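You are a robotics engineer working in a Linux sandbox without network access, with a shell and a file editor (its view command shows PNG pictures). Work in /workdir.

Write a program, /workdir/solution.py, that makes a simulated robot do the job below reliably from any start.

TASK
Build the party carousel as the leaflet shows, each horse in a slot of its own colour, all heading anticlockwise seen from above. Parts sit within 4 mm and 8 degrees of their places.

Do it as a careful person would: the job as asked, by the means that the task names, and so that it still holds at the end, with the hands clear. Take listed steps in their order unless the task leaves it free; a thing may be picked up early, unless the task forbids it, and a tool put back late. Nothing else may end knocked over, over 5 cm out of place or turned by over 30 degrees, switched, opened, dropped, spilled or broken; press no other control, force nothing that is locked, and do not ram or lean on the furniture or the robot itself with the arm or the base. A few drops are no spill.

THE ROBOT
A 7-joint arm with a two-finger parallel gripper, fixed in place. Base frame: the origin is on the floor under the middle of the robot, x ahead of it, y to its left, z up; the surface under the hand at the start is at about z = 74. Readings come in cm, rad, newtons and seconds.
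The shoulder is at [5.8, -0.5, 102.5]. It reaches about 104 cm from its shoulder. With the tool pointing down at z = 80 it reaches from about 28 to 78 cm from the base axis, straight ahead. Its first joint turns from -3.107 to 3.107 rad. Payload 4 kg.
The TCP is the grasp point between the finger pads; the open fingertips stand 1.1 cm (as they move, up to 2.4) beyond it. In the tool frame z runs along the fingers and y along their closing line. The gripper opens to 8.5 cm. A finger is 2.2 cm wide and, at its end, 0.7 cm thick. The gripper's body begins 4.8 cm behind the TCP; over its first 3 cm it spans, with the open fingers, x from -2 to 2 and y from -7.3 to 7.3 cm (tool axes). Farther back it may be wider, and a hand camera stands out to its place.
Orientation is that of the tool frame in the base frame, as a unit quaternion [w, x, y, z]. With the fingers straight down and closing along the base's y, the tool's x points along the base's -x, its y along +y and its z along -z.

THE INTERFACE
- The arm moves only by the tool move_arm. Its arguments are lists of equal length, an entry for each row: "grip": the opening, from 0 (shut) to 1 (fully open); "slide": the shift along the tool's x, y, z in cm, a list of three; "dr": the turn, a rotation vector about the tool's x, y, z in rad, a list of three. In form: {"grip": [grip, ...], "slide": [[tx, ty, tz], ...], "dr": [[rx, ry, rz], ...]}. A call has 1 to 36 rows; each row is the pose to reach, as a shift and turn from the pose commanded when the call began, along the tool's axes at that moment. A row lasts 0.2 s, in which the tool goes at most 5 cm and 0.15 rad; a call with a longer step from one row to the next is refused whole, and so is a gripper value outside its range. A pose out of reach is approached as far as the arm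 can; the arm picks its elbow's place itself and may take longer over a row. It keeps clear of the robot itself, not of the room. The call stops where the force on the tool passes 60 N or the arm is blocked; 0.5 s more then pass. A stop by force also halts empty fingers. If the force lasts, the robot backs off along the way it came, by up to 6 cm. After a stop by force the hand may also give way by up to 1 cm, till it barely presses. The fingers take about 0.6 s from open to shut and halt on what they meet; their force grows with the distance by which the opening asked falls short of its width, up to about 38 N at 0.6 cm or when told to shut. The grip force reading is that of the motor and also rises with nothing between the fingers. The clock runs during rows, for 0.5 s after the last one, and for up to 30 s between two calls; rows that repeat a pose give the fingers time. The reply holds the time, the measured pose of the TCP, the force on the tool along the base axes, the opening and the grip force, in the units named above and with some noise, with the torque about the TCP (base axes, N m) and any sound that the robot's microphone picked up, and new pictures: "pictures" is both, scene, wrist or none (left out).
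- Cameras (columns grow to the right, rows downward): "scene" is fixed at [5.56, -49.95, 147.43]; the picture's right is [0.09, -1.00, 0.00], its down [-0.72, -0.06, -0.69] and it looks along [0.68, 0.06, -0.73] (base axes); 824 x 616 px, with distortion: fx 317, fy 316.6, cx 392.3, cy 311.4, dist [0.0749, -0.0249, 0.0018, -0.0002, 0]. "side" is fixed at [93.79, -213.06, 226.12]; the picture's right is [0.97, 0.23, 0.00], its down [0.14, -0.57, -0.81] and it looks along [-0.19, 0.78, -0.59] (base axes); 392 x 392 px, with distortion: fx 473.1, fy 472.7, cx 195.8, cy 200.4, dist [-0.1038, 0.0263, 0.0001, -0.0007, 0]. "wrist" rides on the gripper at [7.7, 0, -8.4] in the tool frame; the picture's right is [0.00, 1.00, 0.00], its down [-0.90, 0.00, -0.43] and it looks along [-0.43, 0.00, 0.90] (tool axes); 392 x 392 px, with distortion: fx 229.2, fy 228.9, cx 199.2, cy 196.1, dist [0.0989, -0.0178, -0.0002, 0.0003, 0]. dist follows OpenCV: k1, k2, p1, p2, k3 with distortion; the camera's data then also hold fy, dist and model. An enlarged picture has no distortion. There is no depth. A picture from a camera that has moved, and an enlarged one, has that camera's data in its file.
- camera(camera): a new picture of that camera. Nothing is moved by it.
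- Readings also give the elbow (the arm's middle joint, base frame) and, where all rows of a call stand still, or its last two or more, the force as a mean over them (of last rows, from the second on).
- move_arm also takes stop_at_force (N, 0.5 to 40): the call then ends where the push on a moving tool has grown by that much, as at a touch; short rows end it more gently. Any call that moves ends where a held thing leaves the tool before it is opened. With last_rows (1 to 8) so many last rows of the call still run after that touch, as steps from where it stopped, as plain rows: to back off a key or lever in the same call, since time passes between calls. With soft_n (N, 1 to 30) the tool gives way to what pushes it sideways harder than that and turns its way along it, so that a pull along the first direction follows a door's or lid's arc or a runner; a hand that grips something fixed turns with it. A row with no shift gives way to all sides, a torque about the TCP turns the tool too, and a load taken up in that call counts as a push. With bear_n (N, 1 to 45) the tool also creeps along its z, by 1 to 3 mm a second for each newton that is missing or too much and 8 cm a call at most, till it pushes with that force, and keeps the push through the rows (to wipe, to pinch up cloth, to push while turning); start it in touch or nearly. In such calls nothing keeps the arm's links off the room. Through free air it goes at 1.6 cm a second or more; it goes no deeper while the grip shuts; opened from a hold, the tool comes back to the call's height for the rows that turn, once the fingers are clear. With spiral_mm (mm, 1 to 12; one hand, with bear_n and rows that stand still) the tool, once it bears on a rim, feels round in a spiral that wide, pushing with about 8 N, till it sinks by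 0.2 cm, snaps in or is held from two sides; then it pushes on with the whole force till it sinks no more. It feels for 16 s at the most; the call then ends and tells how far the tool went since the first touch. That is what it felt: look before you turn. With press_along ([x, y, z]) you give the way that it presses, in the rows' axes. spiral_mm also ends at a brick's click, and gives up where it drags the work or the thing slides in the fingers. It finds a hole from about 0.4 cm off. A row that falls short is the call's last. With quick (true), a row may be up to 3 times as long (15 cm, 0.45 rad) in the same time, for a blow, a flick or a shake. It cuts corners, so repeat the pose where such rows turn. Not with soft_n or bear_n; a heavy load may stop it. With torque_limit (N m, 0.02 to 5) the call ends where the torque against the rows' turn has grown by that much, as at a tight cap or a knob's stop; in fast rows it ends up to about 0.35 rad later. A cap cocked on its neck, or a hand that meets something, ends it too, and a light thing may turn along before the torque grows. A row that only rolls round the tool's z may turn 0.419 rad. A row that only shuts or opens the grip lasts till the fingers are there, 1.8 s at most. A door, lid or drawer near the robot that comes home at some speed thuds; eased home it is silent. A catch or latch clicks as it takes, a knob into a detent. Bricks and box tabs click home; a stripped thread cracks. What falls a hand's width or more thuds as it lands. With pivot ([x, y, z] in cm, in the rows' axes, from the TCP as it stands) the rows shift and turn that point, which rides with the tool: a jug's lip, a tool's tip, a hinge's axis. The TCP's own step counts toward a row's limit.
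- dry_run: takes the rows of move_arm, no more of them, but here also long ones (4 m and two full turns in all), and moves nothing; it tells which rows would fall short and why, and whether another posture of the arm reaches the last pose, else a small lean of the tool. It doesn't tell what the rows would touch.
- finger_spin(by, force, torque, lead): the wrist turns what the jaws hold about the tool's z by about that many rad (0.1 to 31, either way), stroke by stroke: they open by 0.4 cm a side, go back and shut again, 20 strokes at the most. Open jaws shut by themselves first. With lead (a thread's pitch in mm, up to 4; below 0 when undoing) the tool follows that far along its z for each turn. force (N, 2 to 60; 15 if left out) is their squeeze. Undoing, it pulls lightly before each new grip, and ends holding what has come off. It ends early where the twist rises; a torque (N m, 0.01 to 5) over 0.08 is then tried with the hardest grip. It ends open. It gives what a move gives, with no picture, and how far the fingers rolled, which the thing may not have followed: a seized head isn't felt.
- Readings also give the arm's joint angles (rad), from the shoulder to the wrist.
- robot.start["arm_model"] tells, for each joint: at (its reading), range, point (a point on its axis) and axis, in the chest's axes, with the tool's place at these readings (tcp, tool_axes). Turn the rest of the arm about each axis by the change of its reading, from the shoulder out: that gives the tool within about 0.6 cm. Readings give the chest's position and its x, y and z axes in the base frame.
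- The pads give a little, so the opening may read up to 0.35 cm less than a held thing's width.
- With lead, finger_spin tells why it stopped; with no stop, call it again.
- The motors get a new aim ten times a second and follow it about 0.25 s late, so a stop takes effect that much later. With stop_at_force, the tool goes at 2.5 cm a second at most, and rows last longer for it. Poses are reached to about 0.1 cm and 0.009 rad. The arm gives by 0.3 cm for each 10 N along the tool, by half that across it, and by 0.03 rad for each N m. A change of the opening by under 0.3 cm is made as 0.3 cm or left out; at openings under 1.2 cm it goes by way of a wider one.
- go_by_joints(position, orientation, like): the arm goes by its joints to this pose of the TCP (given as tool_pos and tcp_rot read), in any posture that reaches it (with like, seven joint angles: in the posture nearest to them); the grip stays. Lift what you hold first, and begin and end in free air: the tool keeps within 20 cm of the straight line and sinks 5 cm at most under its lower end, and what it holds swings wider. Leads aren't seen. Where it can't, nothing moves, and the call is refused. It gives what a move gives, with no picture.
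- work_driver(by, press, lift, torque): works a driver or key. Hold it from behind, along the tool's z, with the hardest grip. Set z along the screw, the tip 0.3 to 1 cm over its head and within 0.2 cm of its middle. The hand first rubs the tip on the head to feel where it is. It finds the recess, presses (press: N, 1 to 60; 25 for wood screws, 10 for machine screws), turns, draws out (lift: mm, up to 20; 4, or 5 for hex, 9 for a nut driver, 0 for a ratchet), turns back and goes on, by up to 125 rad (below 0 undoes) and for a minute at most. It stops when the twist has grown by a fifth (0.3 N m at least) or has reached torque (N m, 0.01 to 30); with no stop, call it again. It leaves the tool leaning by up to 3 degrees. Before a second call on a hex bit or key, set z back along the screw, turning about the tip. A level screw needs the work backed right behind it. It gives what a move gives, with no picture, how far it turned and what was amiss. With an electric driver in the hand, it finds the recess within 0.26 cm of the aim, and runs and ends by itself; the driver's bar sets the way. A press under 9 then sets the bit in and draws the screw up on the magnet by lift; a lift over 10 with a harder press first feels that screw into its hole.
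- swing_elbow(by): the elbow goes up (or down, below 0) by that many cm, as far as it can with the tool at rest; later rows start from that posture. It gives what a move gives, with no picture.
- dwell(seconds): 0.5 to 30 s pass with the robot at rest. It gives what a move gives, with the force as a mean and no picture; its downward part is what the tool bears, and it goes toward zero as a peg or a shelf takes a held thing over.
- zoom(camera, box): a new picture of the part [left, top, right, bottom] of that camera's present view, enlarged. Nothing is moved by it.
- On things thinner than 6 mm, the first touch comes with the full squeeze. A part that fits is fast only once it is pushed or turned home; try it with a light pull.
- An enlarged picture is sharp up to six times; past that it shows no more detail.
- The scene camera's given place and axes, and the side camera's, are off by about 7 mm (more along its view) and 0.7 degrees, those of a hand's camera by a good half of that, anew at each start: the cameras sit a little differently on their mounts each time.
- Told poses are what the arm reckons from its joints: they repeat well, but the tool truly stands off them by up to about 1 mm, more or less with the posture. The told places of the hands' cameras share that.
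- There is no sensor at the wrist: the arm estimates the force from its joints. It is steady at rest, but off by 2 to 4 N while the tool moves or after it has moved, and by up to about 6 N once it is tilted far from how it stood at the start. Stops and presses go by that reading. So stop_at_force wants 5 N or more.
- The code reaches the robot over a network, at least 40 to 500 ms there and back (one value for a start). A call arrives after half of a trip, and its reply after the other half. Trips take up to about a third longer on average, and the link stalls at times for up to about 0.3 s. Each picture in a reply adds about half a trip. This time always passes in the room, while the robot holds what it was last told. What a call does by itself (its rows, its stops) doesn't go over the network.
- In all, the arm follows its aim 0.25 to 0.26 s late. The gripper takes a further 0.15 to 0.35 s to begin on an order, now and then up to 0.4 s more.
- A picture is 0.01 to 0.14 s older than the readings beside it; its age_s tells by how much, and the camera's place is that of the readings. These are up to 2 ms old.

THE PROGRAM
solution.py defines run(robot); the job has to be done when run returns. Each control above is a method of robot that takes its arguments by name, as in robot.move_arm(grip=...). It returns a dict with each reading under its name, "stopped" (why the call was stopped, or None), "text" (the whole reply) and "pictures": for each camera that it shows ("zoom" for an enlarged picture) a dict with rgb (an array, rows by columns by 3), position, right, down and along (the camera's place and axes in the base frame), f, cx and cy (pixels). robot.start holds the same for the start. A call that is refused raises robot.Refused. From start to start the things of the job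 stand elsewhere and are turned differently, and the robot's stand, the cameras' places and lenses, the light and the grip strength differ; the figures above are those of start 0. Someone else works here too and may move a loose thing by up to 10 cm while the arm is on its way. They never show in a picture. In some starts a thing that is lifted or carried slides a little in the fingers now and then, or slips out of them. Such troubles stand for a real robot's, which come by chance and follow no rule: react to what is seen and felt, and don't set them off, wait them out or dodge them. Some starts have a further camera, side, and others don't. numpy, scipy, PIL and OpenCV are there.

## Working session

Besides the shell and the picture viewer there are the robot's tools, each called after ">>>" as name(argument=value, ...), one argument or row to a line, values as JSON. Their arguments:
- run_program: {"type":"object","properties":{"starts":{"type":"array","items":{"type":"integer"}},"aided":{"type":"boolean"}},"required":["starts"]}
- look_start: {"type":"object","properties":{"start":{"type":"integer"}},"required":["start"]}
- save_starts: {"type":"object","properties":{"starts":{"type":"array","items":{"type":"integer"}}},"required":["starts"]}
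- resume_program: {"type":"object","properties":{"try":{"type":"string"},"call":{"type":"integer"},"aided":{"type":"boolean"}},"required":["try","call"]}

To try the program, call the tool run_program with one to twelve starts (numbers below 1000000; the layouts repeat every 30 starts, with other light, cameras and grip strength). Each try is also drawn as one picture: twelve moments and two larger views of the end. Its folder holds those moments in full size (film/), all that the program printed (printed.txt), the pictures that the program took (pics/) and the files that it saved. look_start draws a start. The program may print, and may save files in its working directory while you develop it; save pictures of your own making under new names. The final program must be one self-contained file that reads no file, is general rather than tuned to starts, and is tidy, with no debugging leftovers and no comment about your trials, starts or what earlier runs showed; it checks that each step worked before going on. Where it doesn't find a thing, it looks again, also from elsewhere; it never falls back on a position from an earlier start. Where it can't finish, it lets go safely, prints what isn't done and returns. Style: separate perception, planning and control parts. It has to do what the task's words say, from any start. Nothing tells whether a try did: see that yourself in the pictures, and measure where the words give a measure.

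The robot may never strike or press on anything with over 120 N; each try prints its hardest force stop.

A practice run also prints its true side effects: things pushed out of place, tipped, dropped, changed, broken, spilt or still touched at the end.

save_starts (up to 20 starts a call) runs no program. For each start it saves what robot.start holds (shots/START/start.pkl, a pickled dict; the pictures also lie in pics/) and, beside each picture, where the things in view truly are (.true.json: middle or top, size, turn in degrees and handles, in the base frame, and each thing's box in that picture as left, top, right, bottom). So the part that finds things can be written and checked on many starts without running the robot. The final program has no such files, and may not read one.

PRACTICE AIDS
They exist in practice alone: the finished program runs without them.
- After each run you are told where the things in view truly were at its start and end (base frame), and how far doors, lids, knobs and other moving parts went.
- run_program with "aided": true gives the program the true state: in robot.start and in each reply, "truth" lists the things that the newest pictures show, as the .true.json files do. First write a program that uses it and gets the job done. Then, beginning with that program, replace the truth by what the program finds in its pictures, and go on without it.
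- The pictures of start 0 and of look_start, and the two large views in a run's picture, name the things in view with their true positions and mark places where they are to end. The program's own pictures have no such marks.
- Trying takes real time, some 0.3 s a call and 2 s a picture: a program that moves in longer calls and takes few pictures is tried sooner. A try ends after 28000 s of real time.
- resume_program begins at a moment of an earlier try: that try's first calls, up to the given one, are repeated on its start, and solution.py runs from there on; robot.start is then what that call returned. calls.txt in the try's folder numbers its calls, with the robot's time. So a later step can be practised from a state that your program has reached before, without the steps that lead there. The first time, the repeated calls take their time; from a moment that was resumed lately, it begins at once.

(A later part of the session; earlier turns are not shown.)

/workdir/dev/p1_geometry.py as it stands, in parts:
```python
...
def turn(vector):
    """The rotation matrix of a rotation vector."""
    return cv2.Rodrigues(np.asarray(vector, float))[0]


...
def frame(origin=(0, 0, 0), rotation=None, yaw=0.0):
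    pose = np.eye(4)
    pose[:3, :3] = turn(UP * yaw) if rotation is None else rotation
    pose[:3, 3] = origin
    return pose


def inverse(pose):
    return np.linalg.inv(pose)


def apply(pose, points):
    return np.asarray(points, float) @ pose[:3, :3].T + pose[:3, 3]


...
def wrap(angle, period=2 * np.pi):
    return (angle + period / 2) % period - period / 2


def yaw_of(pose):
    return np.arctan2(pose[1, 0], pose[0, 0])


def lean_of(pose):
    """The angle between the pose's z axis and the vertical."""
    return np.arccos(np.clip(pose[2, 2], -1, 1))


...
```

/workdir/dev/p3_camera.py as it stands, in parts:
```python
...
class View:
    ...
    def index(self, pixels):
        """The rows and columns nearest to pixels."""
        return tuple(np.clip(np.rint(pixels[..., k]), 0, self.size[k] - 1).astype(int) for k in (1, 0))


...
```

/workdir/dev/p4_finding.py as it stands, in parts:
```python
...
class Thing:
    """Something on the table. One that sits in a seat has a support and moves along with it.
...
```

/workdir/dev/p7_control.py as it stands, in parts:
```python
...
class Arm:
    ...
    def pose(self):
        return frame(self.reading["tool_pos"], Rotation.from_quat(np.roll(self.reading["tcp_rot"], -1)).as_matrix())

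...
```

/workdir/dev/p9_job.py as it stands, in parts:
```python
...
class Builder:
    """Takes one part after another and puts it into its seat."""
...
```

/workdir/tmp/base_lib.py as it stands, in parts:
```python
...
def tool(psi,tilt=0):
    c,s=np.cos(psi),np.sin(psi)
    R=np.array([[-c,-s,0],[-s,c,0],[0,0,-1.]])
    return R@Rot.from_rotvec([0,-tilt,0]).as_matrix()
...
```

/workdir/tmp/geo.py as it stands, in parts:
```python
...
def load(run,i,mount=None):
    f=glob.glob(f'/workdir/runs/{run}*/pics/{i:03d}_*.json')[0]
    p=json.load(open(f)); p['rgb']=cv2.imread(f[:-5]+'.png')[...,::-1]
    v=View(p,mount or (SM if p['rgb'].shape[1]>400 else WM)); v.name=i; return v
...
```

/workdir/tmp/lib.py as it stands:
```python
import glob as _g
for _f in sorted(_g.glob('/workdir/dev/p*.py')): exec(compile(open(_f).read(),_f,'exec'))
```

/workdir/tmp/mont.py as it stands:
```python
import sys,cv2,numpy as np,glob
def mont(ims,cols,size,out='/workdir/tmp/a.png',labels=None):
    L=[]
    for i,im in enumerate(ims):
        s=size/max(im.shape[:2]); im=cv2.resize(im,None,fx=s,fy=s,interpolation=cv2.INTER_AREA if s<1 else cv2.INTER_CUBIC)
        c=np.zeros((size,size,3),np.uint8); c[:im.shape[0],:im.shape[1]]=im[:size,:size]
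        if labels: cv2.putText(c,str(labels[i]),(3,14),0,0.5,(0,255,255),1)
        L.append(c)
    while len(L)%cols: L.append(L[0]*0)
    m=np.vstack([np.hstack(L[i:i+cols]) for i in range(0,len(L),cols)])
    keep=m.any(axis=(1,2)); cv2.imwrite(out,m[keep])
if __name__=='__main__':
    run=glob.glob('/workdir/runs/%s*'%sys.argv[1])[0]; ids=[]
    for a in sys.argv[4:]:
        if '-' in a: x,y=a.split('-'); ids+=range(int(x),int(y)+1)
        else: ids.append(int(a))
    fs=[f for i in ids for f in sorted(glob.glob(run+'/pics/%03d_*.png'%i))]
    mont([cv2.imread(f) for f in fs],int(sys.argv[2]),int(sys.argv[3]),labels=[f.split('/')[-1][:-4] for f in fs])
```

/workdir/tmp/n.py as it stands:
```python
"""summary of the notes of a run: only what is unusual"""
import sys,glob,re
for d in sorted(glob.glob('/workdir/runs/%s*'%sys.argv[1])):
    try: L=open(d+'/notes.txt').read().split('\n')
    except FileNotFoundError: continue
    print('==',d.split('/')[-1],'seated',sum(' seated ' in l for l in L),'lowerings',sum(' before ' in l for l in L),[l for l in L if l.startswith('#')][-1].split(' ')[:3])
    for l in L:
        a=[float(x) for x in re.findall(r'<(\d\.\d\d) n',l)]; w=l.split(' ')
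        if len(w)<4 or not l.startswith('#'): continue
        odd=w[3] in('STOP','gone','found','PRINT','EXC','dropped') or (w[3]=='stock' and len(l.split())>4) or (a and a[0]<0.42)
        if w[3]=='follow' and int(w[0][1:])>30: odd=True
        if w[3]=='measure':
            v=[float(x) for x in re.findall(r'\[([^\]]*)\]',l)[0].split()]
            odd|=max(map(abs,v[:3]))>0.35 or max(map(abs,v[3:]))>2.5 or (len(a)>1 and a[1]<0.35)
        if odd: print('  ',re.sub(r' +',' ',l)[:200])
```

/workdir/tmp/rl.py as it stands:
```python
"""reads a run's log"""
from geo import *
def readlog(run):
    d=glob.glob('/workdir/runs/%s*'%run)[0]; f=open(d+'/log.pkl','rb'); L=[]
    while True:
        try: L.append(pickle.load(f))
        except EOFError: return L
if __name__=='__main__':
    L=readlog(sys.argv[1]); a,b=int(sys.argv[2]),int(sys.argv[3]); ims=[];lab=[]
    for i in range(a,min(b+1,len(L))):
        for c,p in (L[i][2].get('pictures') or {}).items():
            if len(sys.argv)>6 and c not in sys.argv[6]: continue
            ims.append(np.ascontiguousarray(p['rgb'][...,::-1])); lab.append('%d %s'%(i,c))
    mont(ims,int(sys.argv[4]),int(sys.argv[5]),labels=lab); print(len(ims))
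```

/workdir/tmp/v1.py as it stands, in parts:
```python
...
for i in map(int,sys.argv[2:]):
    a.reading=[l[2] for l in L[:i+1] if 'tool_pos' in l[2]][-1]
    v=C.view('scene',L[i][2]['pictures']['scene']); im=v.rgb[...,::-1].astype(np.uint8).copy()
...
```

```bash
cd /workdir; python3 tmp/n.py 014 | grep -v "where the flag" | cut -c1-190
```

```text
== 014_start13 seated 15 lowerings 15 ['#337', 't594', 'c50']
   #31 t93 c24 follow base <0.77 n194 [ 0.03 0.06 -0.01 0. 0. 0.07]> [48.83 27.53 74.01][ 0. 0. 135.8] [48.86 27.58 74.01][ 0. 0. 135.8]
   #31 t93 c25 stock leaflet
   #180 t331 c33 measure deck <0.59 n466 [ 0.02 -0.06 0.01 -0.61 0.2 2.62]> <0.27 n58 [-0.04 -0.03 0. 0. 0. -0.13]>
   #258 t454 c40 STOP stopped in row 7: the held thing left the tool; the commanded pose is now the measured one [2. 2.4 1.3]
   #258 t454 c40 dropped jar [23.45 65.01 90.34][ 0.1 -0. -0.3] 0.00
   #258 t454 c40 PRINT Another go: the jar slipped out of the fingers.
   #261 t458 c41 found jar [42.44 27.7 86.35][ 0. 0. -15.3] [48.81 21.27 86.35][ 0. 0. -15.] [48.86 34.07 86.35][ 0. 0. -29.8] [23.68 64.86 74. ][0. 0. 0.]
== 014_start14 seated 14 lowerings 21 ['#501', 't845', 'c58']
   #92 t178 c21 measure green horse <0.41 n410 [-0.02 0.01 0.03 0.28 -0.12 0.18]> <0.42 n366 [-0.01 0.01 -0. 0. 0. -0.15]>
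   #179 t320 c26 measure deck <0.51 n463 [ 0.01 0.02 0.01 -0.11 -0. -0.19]> <0.27 n56 [ 0.01 -0.02 0. 0. 0. 0.12]>
   #208 t371 c28 inspect jar <0.00 n144 [-0.03 0.04 0. 0. 0. 0. ]>
   #209 t371 c29 PRINT Another go: the jar was not where it had been.
   #218 t385 c33 found jar [64.49 29.3 74. ][0. 0. 0.] [47.96 9.99 86.39][ 0. 0. -53.3] [32.33 60.58 74. ][0. 0. 0.] [50.42 48.47 74. ][0. 0. 0.]
   #221 t390 c33 follow base <0.38 n200 [-0.08 0.06 0. 0. 0. 0.47]> [54.32 10.71 74.04][ 0. 0. 141.4] [54.24 10.77 74.04][ 0. 0. 141.8]
   #248 t437 c36 measure jar <0.34 n342 [-0.05 -0.06 -0.03 1.16 -1.14 -0. ]> <0.52 n188 [-0.08 -0.09 -0. 0. 0. 0.18]>
   #271 t474 c38 measure jar <0.33 n305 [ 0.01 -0.02 0.01 -1.37 0.82 -0. ]> <0.62 n184 [-0.01 -0. -0.01 0. 0. -0.16]>
   #297 t521 c40 STOP stopped in row 16: the force on the tool changed by as much as was asked; the commanded po [-5.2 -1.7 0.2]
   #335 t585 c44 measure flag <0.67 n201 [-0.13 0.11 0.18 -0.22 -0.12 5.93]> <0.58 n194 [ 0.07 -0.15 0.03 0. 0. 0.03]>
   #378 t647 c48 follow base <0.61 n115 [-0.07 0.05 0. 0. 0. -0.49]> [54.35 10.64 74.09][ 0. 0. 142.] [54.28 10.69 74.09][ 0. 0. 141.5]
   #386 t665 c49 measure flag <0.63 n198 [-0.15 0.15 0.21 -0.2 0.01 10.14]> <0.60 n198 [ 0.07 -0.02 0.02 0. 0. 0.55]>
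   #389 t673 c49 measure flag <0.92 n90 [ 0.1 0.08 -0.27 -0.26 0.62 2.82]>
   #463 t791 c55 measure flag <0.88 n102 [ 0.09 0.09 -0.26 0.01 0.25 16.45]>
   #501 t845 c58 EXC Traceback (most recent call last):
== 014_start16 seated 15 lowerings 15 ['#347', 't674', 'c55']
   #179 t364 c37 STOP stopped in row 25: the force on the tool changed by as much as was asked; the commanded po [-2. 0.8 2.2]
   #319 t622 c51 STOP stopped in row 8: the force on the tool changed by as much as was asked; the commanded pos [-0.7 3.8 0.5]
   #324 t631 c53 found flag [46.4 41.57 74.89][ 59.4 -96.2 -112.3]
== 014_start17 seated 15 lowerings 15 ['#327', 't635', 'c56']
   #28 t102 c32 measure column <0.82 n549 [ 0.04 0.02 -0.05 -0.76 -0.23 -2.84]> <0.72 n359 [0.03 0. 0.05 0. 0. 0. ]>
== 014_start18 seated 15 lowerings 22 ['#420', 't698', 'c50']
   #149 t275 c27 measure green horse <0.69 n401 [ 0.05 -0.05 -0.72 -0.3 0.27 -0.03]> <0.51 n362 [ 0.14 -0.02 -0.02 0. 0. -0.35]>
   #168 t306 c28 measure deck <0.50 n434 [ 0.02 0.01 -0.4 0.25 0.74 -0.65]> <0.65 n77 [ 0.06 -0.03 -0. 0. 0. -0.28]>
   #187 t342 c30 measure jar <0.36 n254 [ 0.15 -0.18 -0.19 0.07 -0.06 0. ]> <0.59 n190 [ 0.1 -0.09 0.01 0. 0. -0.28]>
   #205 t373 c31 measure jar <0.56 n283 [ 0.03 0.2 0.43 -1.44 -0.22 0. ]> <0.49 n207 [ 0. -0.06 0.01 0. 0. 0.02]>
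   #205 t373 c31 PRINT Another go: no room for the hand where the jar is to go.
   #208 t379 c31 measure jar <0.48 n344 [-0.06 -0.08 -0.33 2.88 -1.81 0.01]>
   #211 t380 c32 measure jar <0.41 n342 [ 0.01 0.02 -0.03 -0.28 0.05 0. ]>
   #235 t421 c33 STOP stopped in row 6: the force on the tool changed by as much as was asked; the commanded pos [-0.2 -0.2 0.9]
   #238 t422 c33 measure jar <0.43 n308 [-0.04 -0.03 0.02 -3.07 2.66 -0.03]> <0.43 n175 [ 0.04 -0.09 0.01 0. 0. -0.27]>
   #241 t427 c33 STOP stopped in row 6: the force on the tool changed by as much as was asked; the commanded pos [-0.3 -1. 2.8]
   #248 t433 c34 STOP stopped in row 5: the force on the tool changed by as much as was asked; the commanded pos [-0.5 -1. 2.2]
   #252 t436 c35 measure jar <0.43 n325 [-0.01 -0.01 0.06 -2.63 1.84 -0.03]> <0.55 n174 [-0.04 0.07 0.01 0. 0. 2.28]>
   #257 t442 c35 STOP stopped in row 6: the force on the tool changed by as much as was asked; the commanded pos [-0.7 -2.3 2. ]
   #261 t444 c35 measure jar <0.36 n338 [ 0.01 0.01 0.09 -4.17 2.97 -0.04]> <0.56 n177 [-0.01 -0.01 -0. 0. 0. 0.2 ]>
   #267 t452 c35 STOP stopped in row 5: the force on the tool changed by as much as was asked; the commanded pos [-0.9 -2.4 3.9]
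   #271 t454 c36 measure jar <0.38 n324 [-0.02 -0.02 0.06 -4.77 3.33 -0.08]> <0.49 n183 [ 0.12 -0.01 0.02 0. 0. 0.19]>
   #277 t462 c36 STOP stopped in row 6: the force on the tool changed by as much as was asked; the commanded pos [-0.7 -2.3 4.2]
   #278 t463 c36 PRINT Another go: the jar does not go home.
   #281 t468 c36 measure jar <0.42 n354 [ 0.02 0.12 -0.44 3.04 -1.56 0.02]>
   #285 t473 c36 STOP stopped in row 4: the force on the tool changed by as much as was asked; the commanded pos [ 1.8 -0.7 -0.2]
   #291 t485 c37 found jar [ 71. -10.15 74. ][ -0. -0. -90.] [44.19 25.73 86.46][ 0. 0. -65.8] [18.22 67.15 74. ][0. 0. 0.] [74.01 4.84 74. ][0. 0. 0.]
   #365 t613 c45 measure post <0.66 n293 [ 0.03 0.06 0.38 -0.37 -0.04 0. ]> <0.56 n199 [ 0.07 0.05 0.01 0. 0. -0.17]>
   #373 t623 c45 STOP stopped in row 16: the force on the tool changed by as much as was asked; the commanded po [-0.7 -0.4 0.9]
== 014_start4 seated 15 lowerings 15 ['#326', 't581', 'c41']
== 014_start5 seated 14 lowerings 21 ['#480', 't824', 'c62']
   #172 t312 c32 PRINT Another go: the fingers did not close properly on the deck.
   #174 t316 c32 inspect deck <0.26 n237 [ 0.25 0.69 0. 0. 0. -0.35]>
   #175 t316 c35 PRINT Another go: the deck was not where it had been.
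   #175 t316 c35 found deck [ 81.68 -12. 74. ][ 0. 0. 45.4]
   #210 t379 c38 measure jar <0.39 n264 [ 0.03 0. 0.09 -1.07 0.46 -0. ]> <0.56 n202 [-0. 0. -0.01 0. 0. -0.03]>
   #229 t411 c39 measure jar <0.40 n327 [ 0.02 0.01 0.08 -1.07 0.83 0. ]> <0.50 n181 [ 0.01 0.01 0.01 0. 0. -0.02]>
   #480 t824 c62 EXC Traceback (most recent call last):
== 014_start6 seated 15 lowerings 15 ['#351', 't580', 'c44']
   #205 t352 c31 measure jar <0.41 n366 [ 0.03 0.01 -0.01 0.24 -0.37 0. ]> <0.68 n180 [ 0.01 0.01 -0.01 0. 0. 0.05]>
   #226 t387 c33 measure jar <0.48 n308 [ 0.04 -0.02 0.14 3.83 -0.3 0.01]> <0.62 n200 [-0.02 0.02 0.01 0. 0. 0.01]>
   #272 t459 c36 measure jar <0.48 n402 [ 0.01 0.04 0.03 2.35 -3.49 0.04]> <0.57 n196 [ 0.07 -0.01 -0.01 0. 0. 0.4 ]>
   #275 t461 c37 measure jar <0.41 n410 [ 0.01 -0.02 0.04 0.48 -0.24 0.01]> <0.54 n183 [-0.02 0. 0. 0. 0. -0.05]>
== 014_start7 seated 15 lowerings 15 ['#322', 't562', 'c40']
== 014_start9 seated 15 lowerings 15 ['#336', 't601', 'c42']
   #33 t90 c19 STOP stopped in row 13: the force on the tool changed by as much as was asked; the commanded po [ 0.5 -1.1 0.5]
   #181 t340 c28 STOP stopped in row 26: the force on the tool changed by as much as was asked; the commanded po [ 0.6 -2.4 0. ]
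```

```bash
cd /workdir; sed -E 's/ +/ /g' runs/014_start5/notes.txt | grep -n -E "flag" | head -12 | cut -c1-200; echo;  sed -E 's/ +/ /g' runs/014_start16/notes.txt | grep -E "flag" | head -24 | cut -c1-200; echo; sed -E 's/ +/ /g' runs/014_start18/notes.txt | awk -F'[# ]' '$2>=196 && $2<=300' | grep -v STOP | cut -c1-200
```

```text
108:#318 t563 c48 inspect flag <0.92 n92 [ 0.03 0.04 0. 0. 0. -2.48]>
109:#322 t570 c49 grip flag 1.76 [74.61 22.75 74. ][ -0. -0. -113.5] [74.65 22.81 78.01][-158.9 -76.6 -10.4]
110:#326 t578 c49 measure flag <0.69 n247 [-0.15 0.21 0.25 -1.1 -0.43 0.44]> <0.69 n180 [ 0.03 -0.07 0.04 0. 0. -0.08]>
111:#326 t578 c49 PRINT Another go: no room for the hand where the flag is to go.
112:#330 t588 c50 measure flag <0.74 n158 [ 0.13 0.02 -0.15 0.18 1.47 -0.06]>
113:#333 t590 c50 measure flag <0.77 n168 [ 0.01 -0.02 -0.02 0.31 -0.07 0.53]>
114:#335 t592 c50 before flag [16. 51. 74.][0. 0. 0.] [16. 51. 74.23][ 0.1 0.4 -0.1]
115:#336 t594 c50 after flag [16. 51. 74.][0. 0. 0.] [16.02 51.03 74.04][ 0.1 0.3 -0.1]
116:#339 t598 c50 inspect flag <0.96 n90 [ 0.12 0. -0. 0. 0. -30.38]>
117:#341 t600 c50 inspect flag <0.93 n99 [-0. 0.01 -0. 0. 0. -0.77]>
118:#345 t606 c51 grip flag 1.76 [16.12 51.02 74. ][ 0. 0. -1.2] [16.12 51.02 77.89][ 25.3 178.2 0. ]
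119:#350 t617 c51 measure flag <0.64 n254 [-0.12 0.24 0.22 -1.99 -0.72 -0.26]> <0.64 n190 [-0. 0.04 0.02 0. 0. 0.03]>

#310 t602 c50 inspect flag <0.85 n82 [ 0.02 0.15 0.01 -0.74 5.07 -0.34]>
#314 t610 c50 grip flag 1.75 [68.53 15.97 74.81][ 24.2 -123.9 -127.2] [68.31 17.07 76.85][-122. 99.5 33.2]
#318 t619 c51 measure flag <0.79 n277 [ 0.04 -0.16 0.12 -1.66 0.38 0.21]>
#318 t619 c51 PRINT Another go: no room for the hand where the flag is to go.
#324 t631 c53 found flag [46.4 41.57 74.89][ 59.4 -96.2 -112.3]
#326 t638 c53 inspect flag <0.93 n113 [-0. 0.05 -0.04 -4.02 2.92 -0.84]>
#330 t646 c53 grip flag 1.75 [46.39 41.59 74.8 ][ 54.1 -98.5 -109.2] [44.61 43.35 76.61][-166.2 68.4 1.1]
#335 t658 c54 measure flag <0.74 n239 [-0.08 -0.13 0.06 -0.46 0.36 0.7 ]> <0.51 n285 [-0.05 0.21 0.16 0. 0. 0.1 ]>
#338 t660 c55 measure flag <0.72 n194 [-0.04 -0.03 -0. 0.04 0.08 -0.21]> <0.39 n260 [-0.02 -0.09 0. 0. 0. -0.6 ]>
#343 t667 c55 before flag [52.21 17.02 95.36][ 0. 0. 134.7] [52.19 16.98 96.91][ -0.3 -0. 134.5]
#344 t670 c55 after flag [52.21 17.02 95.36][ 0. 0. 134.7] [52.18 17.11 95.38][ -0.3 -0.2 134.7]
#347 t674 c55 seated flag <0.99 n79 [ 0.08 0.12 -0.09 -1.1 -0.63 0.09]> <0.38 n143 [ 0.13 0.09 -0.03 0. 0. 0.15]> [ 0.06 0.01 -0.06][ 0.3 1.2 -0.1]

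#197 t356 c30 inspect jar <0.79 n149 [ 0.07 0.31 -0. 0. 0. 0. ]>
#201 t363 c31 grip jar 3.29 [18.42 55.31 74. ][0. 0. 0.] [18.42 55.31 77.66][ 46.6 173.9 0. ]
#205 t373 c31 measure jar <0.56 n283 [ 0.03 0.2 0.43 -1.44 -0.22 0. ]> <0.49 n207 [ 0. -0.06 0.01 0. 0. 0.02]>
#205 t373 c31 PRINT Another go: no room for the hand where the jar is to go.
#208 t379 c31 measure jar <0.48 n344 [-0.06 -0.08 -0.33 2.88 -1.81 0.01]>
#211 t380 c32 measure jar <0.41 n342 [ 0.01 0.02 -0.03 -0.28 0.05 0. ]>
#216 t385 c32 before jar [ 71. -10. 74.][ -0. -0. -90.] [ 71.04 -10.07 74.21][ -0.4 -0.2 -89.8]
#217 t387 c32 after jar [ 71. -10. 74.][ -0. -0. -90.] [ 71.12 -10.04 74.15][ -0.2 -0.4 -89.8]
#220 t391 c32 inspect jar <0.73 n151 [-0. -0.15 -0. 0. 0. 0. ]>
#222 t399 c32 inspect jar <0.79 n150 [ 0.13 0.27 -0. 0. 0. 0. ]>
#226 t406 c32 grip jar 3.29 [26.4 62.46 74. ][0. 0. 0.] [26.4 62.46 77.66][109.6 142.8 0. ]
#230 t416 c33 measure jar <0.42 n327 [ 0.1 0.14 0.09 1.3 -0.51 0. ]> <0.41 n186 [ 0.02 0. 0.02 0. 0. -0.1 ]>
#233 t418 c33 measure jar <0.46 n309 [ 0. -0.04 0.05 -0.55 0.36 -0.01]> <0.50 n172 [ 0.01 -0.06 0.01 0. 0. -0.04]>
#234 t419 c33 before jar [45.82 12.95 86.4 ][ 0. 0. -54.1] [45.83 12.94 87.4 ][ -0.3 -0. -54. ]
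#235 t421 c33 after jar [45.82 12.95 86.4 ][ 0. 0. -54.1] [45.89 12.79 87.09][ -0.2 -0.1 -54.1]
#238 t422 c33 measure jar <0.43 n308 [-0.04 -0.03 0.02 -3.07 2.66 -0.03]> <0.43 n175 [ 0.04 -0.09 0.01 0. 0. -0.27]>
#240 t425 c33 before jar [45.84 12.85 86.41][ 0. 0. -54.4] [45.86 12.87 87.37][ 0.1 -0.2 -54.7]
#241 t427 c33 after jar [45.84 12.85 86.41][ 0. 0. -54.4] [45.91 12.83 87.14][ 0.1 -0.2 -54.7]
#244 t428 c34 measure jar <0.43 n324 [ 0.01 0. 0.17 -1.62 1.37 -0.02]> <0.43 n178 [-0. 0.15 0.02 0. 0. 1.55]>
#247 t432 c34 before jar [46.08 12.92 86.43][ 0. 0. -52.9] [46.1 12.9 87.4][ -0.4 0.1 -52.8]
#248 t433 c34 after jar [46.08 12.92 86.43][ 0. 0. -52.9] [46.04 12.88 87.31][ -0.2 0.1 -52.8]
#252 t436 c35 measure jar <0.43 n325 [-0.01 -0.01 0.06 -2.63 1.84 -0.03]> <0.55 n174 [-0.04 0.07 0.01 0. 0. 2.28]>
#256 t440 c35 before jar [46.14 13.23 86.44][ 0. 0. -50.6] [46.12 13.21 87.42][ -0.1 -0.2 -50.8]
#257 t442 c35 after jar [46.14 13.23 86.44][ 0. 0. -50.6] [46.14 13.23 87.38][ 0.1 0.1 -50.6]
#261 t444 c35 measure jar <0.36 n338 [ 0.01 0.01 0.09 -4.17 2.97 -0.04]> <0.56 n177 [-0.01 -0.01 -0. 0. 0. 0.2 ]>
#266 t450 c35 before jar [46.33 13.21 86.44][ 0. 0. -50.4] [46.34 13.26 87.45][ -0.1 0.1 -50.4]
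#267 t452 c35 after jar [46.33 13.21 86.44][ 0. 0. -50.4] [46.32 13.23 87.46][ 0.1 0.3 -50.3]
#271 t454 c36 measure jar <0.38 n324 [-0.02 -0.02 0.06 -4.77 3.33 -0.08]> <0.49 n183 [ 0.12 -0.01 0.02 0. 0. 0.19]>
#276 t460 c36 before jar [46.27 13.04 86.46][ 0. 0. -50.2] [46.25 13.01 87.44][ -0.1 -0.2 -50.4]
#277 t462 c36 after jar [46.27 13.04 86.46][ 0. 0. -50.2] [46.29 13.07 87.4 ][ 0.1 -0.2 -50.3]
#278 t463 c36 PRINT Another go: the jar does not go home.
#281 t468 c36 measure jar <0.42 n354 [ 0.02 0.12 -0.44 3.04 -1.56 0.02]>
#291 t485 c37 found jar [ 71. -10.15 74. ][ -0. -0. -90.] [44.19 25.73 86.46][ 0. 0. -65.8] [18.22 67.15 74. ][0. 0. 0.] [74.01 4.84 74. ][0. 0. 0.]
#294 t492 c37 inspect jar <0.76 n146 [ 0.06 0.06 -0. 0. 0. 0. ]>
#298 t498 c38 grip jar 3.31 [ 71.06 -10.09 74. ][ -0. -0. -90.] [ 71.06 -10.09 77.66][ 46.6 -173.9 -0. ]
```

```bash
cd /workdir; sed -n 1,40p tmp/geo.py | cut -c1-200; python3 tmp/rl.py 014_start18 204 233 3 420 wrist,zoom
```

```text
import sys,json,glob,pickle
sys.path.insert(0,'/workdir/tmp')
from lib import *
from mont import mont
WM=Mount([.4,.4,.6,.008,.008,.008]); SM=Mount([.7,.7,1.1,.013,.013,.013])
def load(run,i,mount=None):
    f=glob.glob(f'/workdir/runs/{run}*/pics/{i:03d}_*.json')[0]
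    p=json.load(open(f)); p['rgb']=cv2.imread(f[:-5]+'.png')[...,::-1]
    v=View(p,mount or (SM if p['rgb'].shape[1]>400 else WM)); v.name=i; return v
TAB=(Mesh(block(150,150,70,74,TABLE)),np.eye(4))
def draw(view,bodies,others=(),k=2):
    im=cv2.resize(view.rgb[...,::-1].clip(0,255).astype(np.uint8),None,fx=k,fy=k,interpolation=cv2.INTER_CUBIC)
    for m,T in bodies:
        L=outline(view,m,T,[b for b in list(bodies)+list(others) if b[1] is not T],900)
        for u in view.project(apply(T,L.points)): cv2.circle(im,tuple(np.rint(((u+.5)*k-.5)*16).astype(int)),14,(0,255,0),-1,cv2.LINE_AA,4)
    return im
def rectify(view,T,xr,yr,res=100,plane='xz',off=0):
    a,b=np.meshgrid(np.arange(xr[0],xr[1],1/res),np.arange(yr[1],yr[0],-1/res))
    P=np.stack([a,0*a+off,b] if plane=='xz' else [a,b,0*a+off],-1)
    im=cv2.remap(view.rgb,view.project(apply(T,P)).astype(np.float32),None,cv2.INTER_CUBIC)[...,::-1].clip(0,255).astype(np.uint8).copy()
    for x in np.arange(np.ceil(xr[0]),xr[1]): cv2.line(im,(int((x-xr[0])*res),0),(int((x-xr[0])*res),9999),(255,255,255),1); cv2.putText(im,'%g'%x,(int((x-xr[0])*res)+2,30),0,.5,(0,255,255))
    for y in np.arange(np.ceil(yr[0]),yr[1]): cv2.line(im,(0,int((yr[1]-y)*res)),(9999,int((yr[1]-y)*res)),(255,255,255),1); cv2.putText(im,'%g'%y,(2,int((yr[1]-y)*res)-2),0,.5,(0,255,255))
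    return im
def geofit(build,D,free,views,guesses,mounts=(),reaches=(.5,.3,.2,.1,.05,.04,.03),others=(TAB,),count=900):
    """joint fit of dims and poses; guesses share the mesh"""
    D=dict(D)
    for reach in reaches:
        mesh=build(**D)
        for g in guesses: g.mesh=mesh
        pairs=fit(views,guesses,list(others),reaches=(reach,),mounts=mounts,count=count)
        E=mesh.edges; d=E[:,1]-E[:,0]
        dE={k:(build(**{**D,k:D[k]+1e-3}).edges-E)/1e-3 for k in free}
        unk=[(g.amounts,np.ones(len(g.amounts))) for g in guesses]+[(m.twist,m.spread) for m in mounts]
        rows=[]
        for v,g,M,size,mv in pairs:
            t=np.clip(((M.points[:,None]-E[None,:,0])*d).sum(2)/(d*d).sum(1),0,1)
            dist=np.linalg.norm(E[None,:,0]+t[...,None]*d-M.points[:,None],axis=2); i=dist.argmin(1); t=t[np.arange(len(i)),i][:,None]
            e=misfit(v,M,g.pose); J=[]
            for k in free:
                dp=dE[k][i,0]*(1-t)+dE[k][i,1]*t
12
```

View /workdir/tmp/a.png

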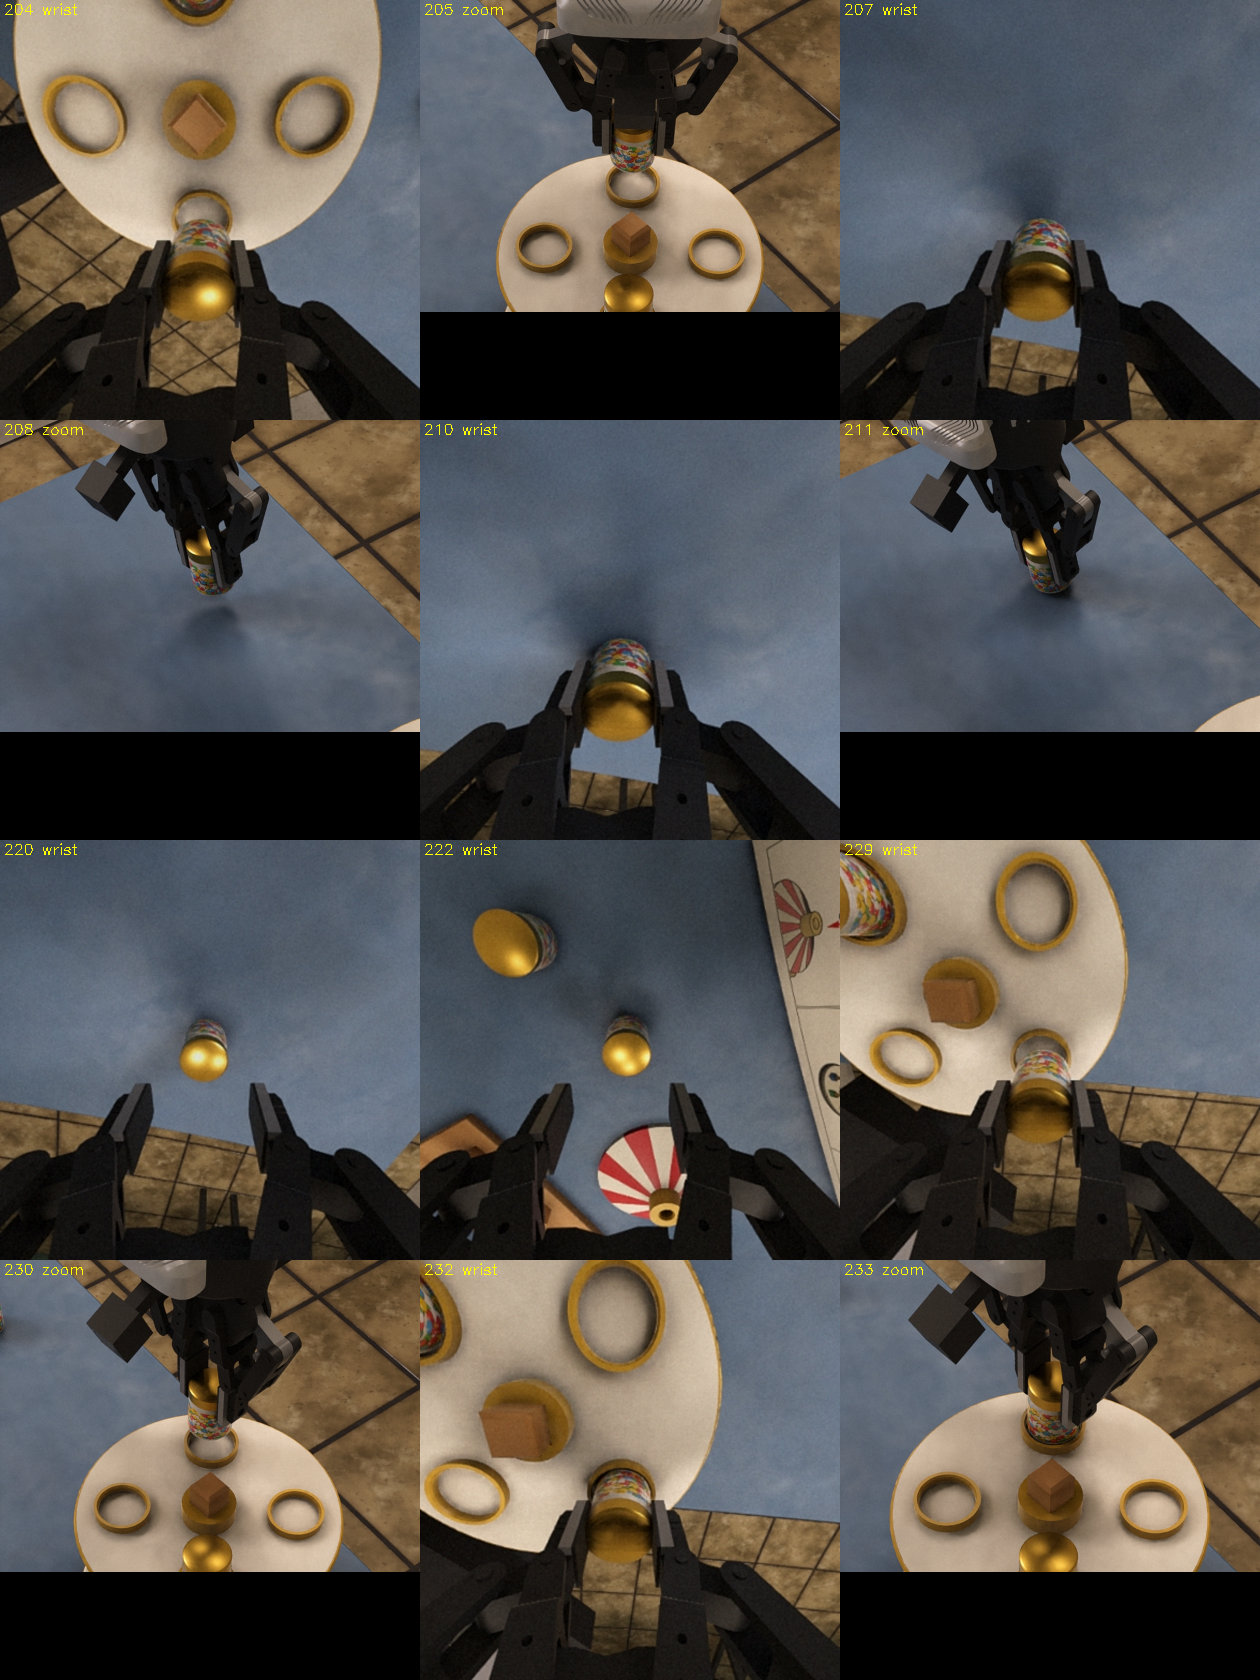

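```bash
cd /workdir; cat > tmp/replay.py <<'E'
"""replays a log with the code as it is; dumps the state before each measure"""
from rl import *
import lib,copy,os
KN={k.name:k for k in STOCK}
class End(BaseException): pass
class Replay:
    class Refused(Exception): pass
    def __init__(s,L): s.L=L; s.start=L[0][2]; s.n=0
    def __getattr__(s,name):
        def call(**kw):
            s.n+=1
            if s.n>=len(s.L) or s.L[s.n][0]!=name: raise End('%d %s'%(s.n,name))
            return s.L[s.n][2]
        return call
def snap(B):
    W=B.tabletop; ix=lambda t:None if t is None or t not in W.things else W.things.index(t)
    return dict(things=[(t.kind.name,t.pose.copy(),ix(t.support)) for t in W.things],edge=W.edge.points[W.edge.vertices],held=ix(B.held),
      grasp=B.grasp and (B.grasp.tool.copy(),tuple(B.grasp.hold),B.grasp.opening),origin=B.origin,aim=B.arm.aim.copy(),grip=B.arm.grip,n=B.arm.robot.n,
      mounts={k:(m.twist.copy(),m.white) for k,m in B.cameras.mounts.items()})
def restore(L,S):
    R=Replay(L); B=Builder(R); R.n=S['n']; W=B.tabletop
    W.things=[Thing(KN[n],p) for n,p,_ in S['things']]
    for t,(_,_,i) in zip(W.things,S['things']): t.support=None if i is None else W.things[i]
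    W.edge=ConvexHull(S['edge']); B.held=None if S['held'] is None else W.things[S['held']]
    if S['grasp']: B.grasp=Grasp(S['grasp'][0],Hold(*S['grasp'][1]),S['grasp'][2],0)
    B.origin=S['origin']; B.arm.aim=S['aim']; B.arm.grip=S['grip']; B.arm.reading=[l[2] for l in L[:R.n+1] if 'tool_pos' in l[2]][-1]
    for k,(t,w) in S['mounts'].items(): B.cameras.mounts[k].twist[:]=t; B.cameras.mounts[k].white=w
    return B
if __name__=='__main__':
  lib.NOTE=lambda *a:0; lib.print=lambda *a:0; m0=Builder.measure; t0=Builder.take
  for run in sys.argv[1:]:
    L=readlog(run); D=[]
    def measure(s,support,slack,*a):
        D.append(dict(snap(s),what='measure',support=None if support is None else s.tabletop.things.index(support),slack=slack)); return m0(s,support,slack,*a)
    Builder.measure=measure
    try: lib.run(Replay(L))
    except (End,Setback) as e: print(run,'ended',e)
    pickle.dump(D,open('/workdir/tmp/states_%s.pkl'%run,'wb')); print(run,len(D),flush=True)
E
export OMP_NUM_THREADS=1; (python3 tmp/replay.py 014_start4 014_start5 014_start6 014_start7 014_start9 > tmp/o1.txt 2>&1 & python3 tmp/replay.py 014_start13 014_start14 014_start16 014_start17 014_start18 > tmp/o2.txt 2>&1; wait); cat tmp/o1.txt tmp/o2.txt; python3 - <<'E'
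import sys; sys.path.insert(0,'/workdir/tmp')
from rl import *
L=readlog('014_start18'); print([t for t in L[232][2]['truth'] if 'jar' in t['name'] or 'deck' in t['name']][:2] if isinstance(L[232][2]['truth'],list) else L[232][2]['truth'])
E
du -sh runs; df -h /workdir | tail -1
```

```text
014_start4 30
014_start5 ended the flag could not be put in place
014_start5 49
014_start6 30
014_start7 30
014_start9 30
014_start13 30
014_start14 ended the flag could not be put in place
014_start14 50
014_start16 31
014_start17 30
014_start18 41
[{'name': 'carousel deck', 'centre': [45.1, 19.4, 86.8], 'size': [19.5, 19.5, 1.9], 'yaw': -39.0, 'tilt': 0, 'foot_top_z': [85.8, 87.8]}, {'name': 'favour jar', 'centre': [44.5, 25.9, 88.5], 'size': [3.4, 3.4, 4.2], 'yaw': -19.0, 'tilt': 0, 'foot_top_z': [86.4, 90.6]}]
2.9G	runs
/dev/vda        252G  4.4G   77G   6% /
```

```bash
cd /workdir; cat > tmp/ev.py <<'E'
"""error of held part relative to its seat, after the first two measures"""
from replay import *
lib.NOTE=lambda *a:0
TN={'base':'carousel base','column':'striped column','deck':'carousel deck','jar':'favour jar','post':'upper post','canopy':'striped canopy','flag':'carousel flag'}
def truepose(T,th):
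    c=[t for t in T if t['name']==TN.get(th.kind.name,th.kind.name)]
    if not c: return None
    t=min(c,key=lambda t:np.linalg.norm(t['centre']-th.middle))
    if np.linalg.norm(t['centre']-th.middle)>2: return None
    R=th.pose[:3,:3]
    if th.kind.turns: R=turn(UP*wrap(np.radians(t['yaw'])-yaw_of(th.pose),np.pi/2 if th.kind is not CANOPY else np.pi/4))@R
    if t['tilt']==0: R=turn(UP*yaw_of(frame(rotation=R)))
    return frame(t['centre']-R@th.kind.mesh.centre,R)
def cases(run,kinds):
    L=readlog(run); D=pickle.load(open('/workdir/tmp/states_%s.pkl'%run,'rb'))
    for a,b in zip(D,D[1:]):
        if a['slack']==4 and b['slack']==1 and a['support'] is not None and a['things'][a['held']][0].split()[-1] in kinds: yield L,a,b
def evaluate(runs,kinds,verbose=False):
    E={}
    for run in runs:
        for L,a,b in cases(run,kinds):
            B=restore(L,a); sup=B.tabletop.things[a['support']]; prior=B.grasp.tool
            B.measure(sup,4); R=B.arm.robot; R.n=b['n']; B.arm.reading=[l[2] for l in L[:R.n+1] if 'tool_pos' in l[2]][-1]
            B.measure(sup,1); T=L[b['n']+1][2]['truth']+L[b['n']+2][2].get('truth',[]); h=B.held
            th,ts=truepose(T,h),truepose(T,sup)
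            if th is None or ts is None: continue
            e=apply(inverse(sup.pose),h.pose[:3,3])-apply(inverse(ts),th[:3,3]); e=B.arm.pose[:3,:3].T@sup.pose[:3,:3]@e
            e0=B.arm.pose[:3,:3].T@((B.arm.pose@inverse(prior))[:3,3]-th[:3,3]); e1=B.arm.pose[:3,:3].T@(h.pose[:3,3]-th[:3,3])
            E.setdefault(h.kind.name.split()[-1],[]).append([*e,*e0,*e1,lean_of(h.pose)*57.3])
            if verbose or np.hypot(*e[:2])>.2: print(run,b['n'],h.kind.name,np.round(E[h.kind.name.split()[-1]][-1],2))
    for k,e in E.items():
        e=np.array(e); print('%-7s n%d'%(k,len(e)),'rel mean',e[:,:3].mean(0).round(2),'sd',e[:,:3].std(0).round(2),'max %.2f'%np.hypot(*e[:,:2].T).max(),'| prior',e[:,3:6].mean(0).round(2),e[:,3:6].std(0).round(2),'| held',e[:,6:9].mean(0).round(2),e[:,6:9].std(0).round(2),'lean %.1f'%e[:,9].mean(),flush=True)
RUNS=['014_start%d'%s for s in (4,5,6,7,9,13,14,16,17,18)]
if __name__=='__main__': evaluate(RUNS,sys.argv[1:])
E
export OMP_NUM_THREADS=1; time (python3 tmp/ev.py column horse > tmp/o1.txt 2>&1 & python3 tmp/ev.py deck jar post canopy flag > tmp/o2.txt 2>&1; wait); cat tmp/o1.txt tmp/o2.txt
```

```text
014_start6 28 column [-0.2  -0.12  0.46 -0.01 -0.03  0.04  0.16 -0.16  0.12  0.1 ]
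014_start6 93 green horse [ 0.19 -0.08  0.43  0.09  0.06 -0.08  0.02  0.05 -0.02  0.24]
014_start14 111 pink horse [ 0.23  0.08  0.37 -0.02  0.03  0.02  0.25  0.04 -0.1   0.22]
014_start16 28 column [ 0.2   0.02  0.44 -0.08 -0.06  0.13 -0.11  0.02  0.03  0.34]
014_start17 29 column [ 0.34 -0.01  0.06 -0.13 -0.04 -0.14 -0.15 -0.   -0.08  0.13]
column  n10 rel mean [ 0.03 -0.    0.37] sd [0.14 0.05 0.11] max 0.34 | prior [-0.02 -0.03 -0.  ] [0.07 0.06 0.07] | held [ 0.01  0.01 -0.05] [0.1  0.08 0.08] lean 0.2
horse   n60 rel mean [ 0.02 -0.    0.51] sd [0.07 0.06 0.08] max 0.24 | prior [ 0.01 -0.   -0.01] [0.07 0.05 0.09] | held [0.01 0.01 0.05] [0.09 0.06 0.09] lean 0.3
014_start18 169 deck [ 0.17  0.11  0.02 -0.05 -0.03 -0.45 -0.04 -0.01 -0.08  0.16]
deck    n10 rel mean [0.05 0.01 0.06] sd [0.06 0.07 0.04] max 0.20 | prior [-0.04  0.02 -0.05] [0.04 0.04 0.14] | held [ 0.01  0.03 -0.02] [0.05 0.05 0.04] lean 0.2
jar     n41 rel mean [ 0.   0.  -0.1] sd [0.07 0.07 0.16] max 0.16 | prior [-0.06 -0.   -0.04] [0.07 0.04 0.14] | held [-0.01  0.   -0.1 ] [0.11 0.07 0.17] lean 0.6
post    n10 rel mean [ 0.01 -0.03  0.03] sd [0.05 0.06 0.08] max 0.16 | prior [ 0.03 -0.02 -0.  ] [0.07 0.05 0.13] | held [ 0.03 -0.02 -0.05] [0.05 0.06 0.1 ] lean 0.3
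canopy  n10 rel mean [ 0.    0.02 -0.05] sd [0.03 0.04 0.04] max 0.11 | prior [-0.02  0.01 -0.01] [0.07 0.02 0.04] | held [ 0.01  0.02 -0.05] [0.07 0.06 0.07] lean 0.3
flag    n8 rel mean [0.02 0.03 0.03] sd [0.06 0.04 0.04] max 0.11 | prior [-0.    0.03  0.03] [0.09 0.04 0.07] | held [-0.01  0.05  0.03] [0.09 0.06 0.08] lean 0.3
real	1m4.265s
user	1m24.601s
sys	0m6.264s
```

```bash
cd /workdir; python3 - <<'E'
import sys; sys.path.insert(0,'/workdir/tmp')
from rl import *
L=readlog('014_start18')
for i in range(226,280):
    r=L[i][2]
    if L[i][0]=='zoom': print(i,[(t['name'][-4:],t['centre'],t['yaw'],t['tilt']) for t in r['truth'] if ('jar' in t['name'] and t['centre'][1]<15 and t['centre'][2]>80) or 'deck' in t['name'] or 'base' in t['name']])
    elif 'stop_at_force' in L[i][1]: print(i,r['tool_pos'],r['force'],r['ft_torque'],r['opening'],'from',L[i-1][2]['tool_pos'],L[i-1][2]['force'])
print(L[235][2]['text'][:900])
E
python3 tmp/rl.py 014_start18 237 261 4 400 wrist,zoom
```

```text
227 [26.41, 62.52, 79.67] [-0.4, -0.5, -0.3] [0.18, -0.07, -0.26] 3.29 from [26.45, 62.48, 77.67] [-0.9, -0.6, 0.6]
230 [('base', [45.1, 19.5, 75.8], -130.0, 0), ('deck', [45.1, 19.5, 86.8], -39.0, 0), (' jar', [45.9, 13.0, 90.8], 83.0, 1)]
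233 [('base', [45.1, 19.5, 75.8], -130.0, 0), ('deck', [45.1, 19.4, 86.8], -39.0, 0), (' jar', [45.8, 13.0, 88.7], 83.0, 1)]
235 [45.8, 12.72, 90.62] [-0.2, -0.2, 0.9] [0.06, 0.23, -0.18] 3.29 from [45.74, 12.87, 90.93] [0.9, 0.6, 0.2]
238 [('base', [45.1, 19.5, 75.8], -130.0, 0), ('deck', [45.2, 19.3, 86.9], -40.0, 1), (' jar', [45.8, 12.9, 88.7], 83.0, 1)]
241 [45.8, 12.73, 90.65] [-0.3, -1.0, 2.8] [0.04, 0.2, -0.09] 3.29 from [45.75, 12.77, 90.88] [-0.1, -0.3, 1.7]
244 [('base', [45.1, 19.5, 75.8], -130.0, 0), ('deck', [45.2, 19.5, 86.8], -38.0, 0), (' jar', [45.9, 12.9, 88.7], 83.0, 4)]
248 [45.93, 12.76, 90.65] [-0.5, -1.0, 2.2] [-0.03, 0.19, 0.19] 3.29 from [45.99, 12.78, 90.74] [-0.7, -2.5, 3.6]
252 [('base', [45.1, 19.5, 75.8], -130.0, 0), ('deck', [45.1, 19.5, 86.8], -36.0, 0), (' jar', [46.1, 13.1, 88.5], 85.0, 5)]
257 [46.0, 13.06, 90.66] [-0.7, -2.3, 2.0] [-0.03, 0.31, 0.07] 3.29 from [45.98, 13.05, 90.7] [-1.6, -5.5, 8.2]
261 [('base', [45.1, 19.5, 75.8], -130.0, 0), ('deck', [45.1, 19.5, 86.8], -36.0, 0), (' jar', [46.3, 13.2, 88.5], 87.0, 2)]
267 [46.14, 12.98, 90.63] [-0.9, -2.4, 3.9] [0.07, 0.38, -0.11] 3.29 from [46.15, 13.02, 90.62] [-2.1, -4.6, 8.1]
271 [('base', [45.1, 19.5, 75.8], -130.0, 0), ('deck', [45.3, 19.5, 86.8], -36.0, 1), (' jar', [46.4, 13.2, 88.5], 87.0, 2)]
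277 [46.05, 12.78, 90.49] [-0.7, -2.3, 4.2] [0.0, 0.43, 0.08] 3.29 from [46.01, 12.73, 90.53] [-1.0, -4.1, 7.6]
t: 420.8
tool_pos: [45.8, 12.72, 90.62]
tcp_rot: [0.008, 0.903, 0.43, -0.007]
force: [-0.2, -0.2, 0.9]
ft_torque: [0.06, 0.23, -0.18]
opening: 3.29
finger_force: 20.5
joint angles: [0.764, 0.469, 0.63, 1.822, -0.307, 0.963, 0.883]
elbow: [20.41, 12.89, 139.8]
joints allow a turn about the tool's z of: [4.712, -3.665]
chest position: [-0.01, 0.01, 102.48]
chest axes: [[1.0, 0.0, 0.0], [0.0, 1.0, 0.0], [0.0, 0.0, 1.0]]
stopped in row 6: the force on the tool changed by as much as was asked; the commanded pose now lies on the row's line, as far along as the tool got
8
```

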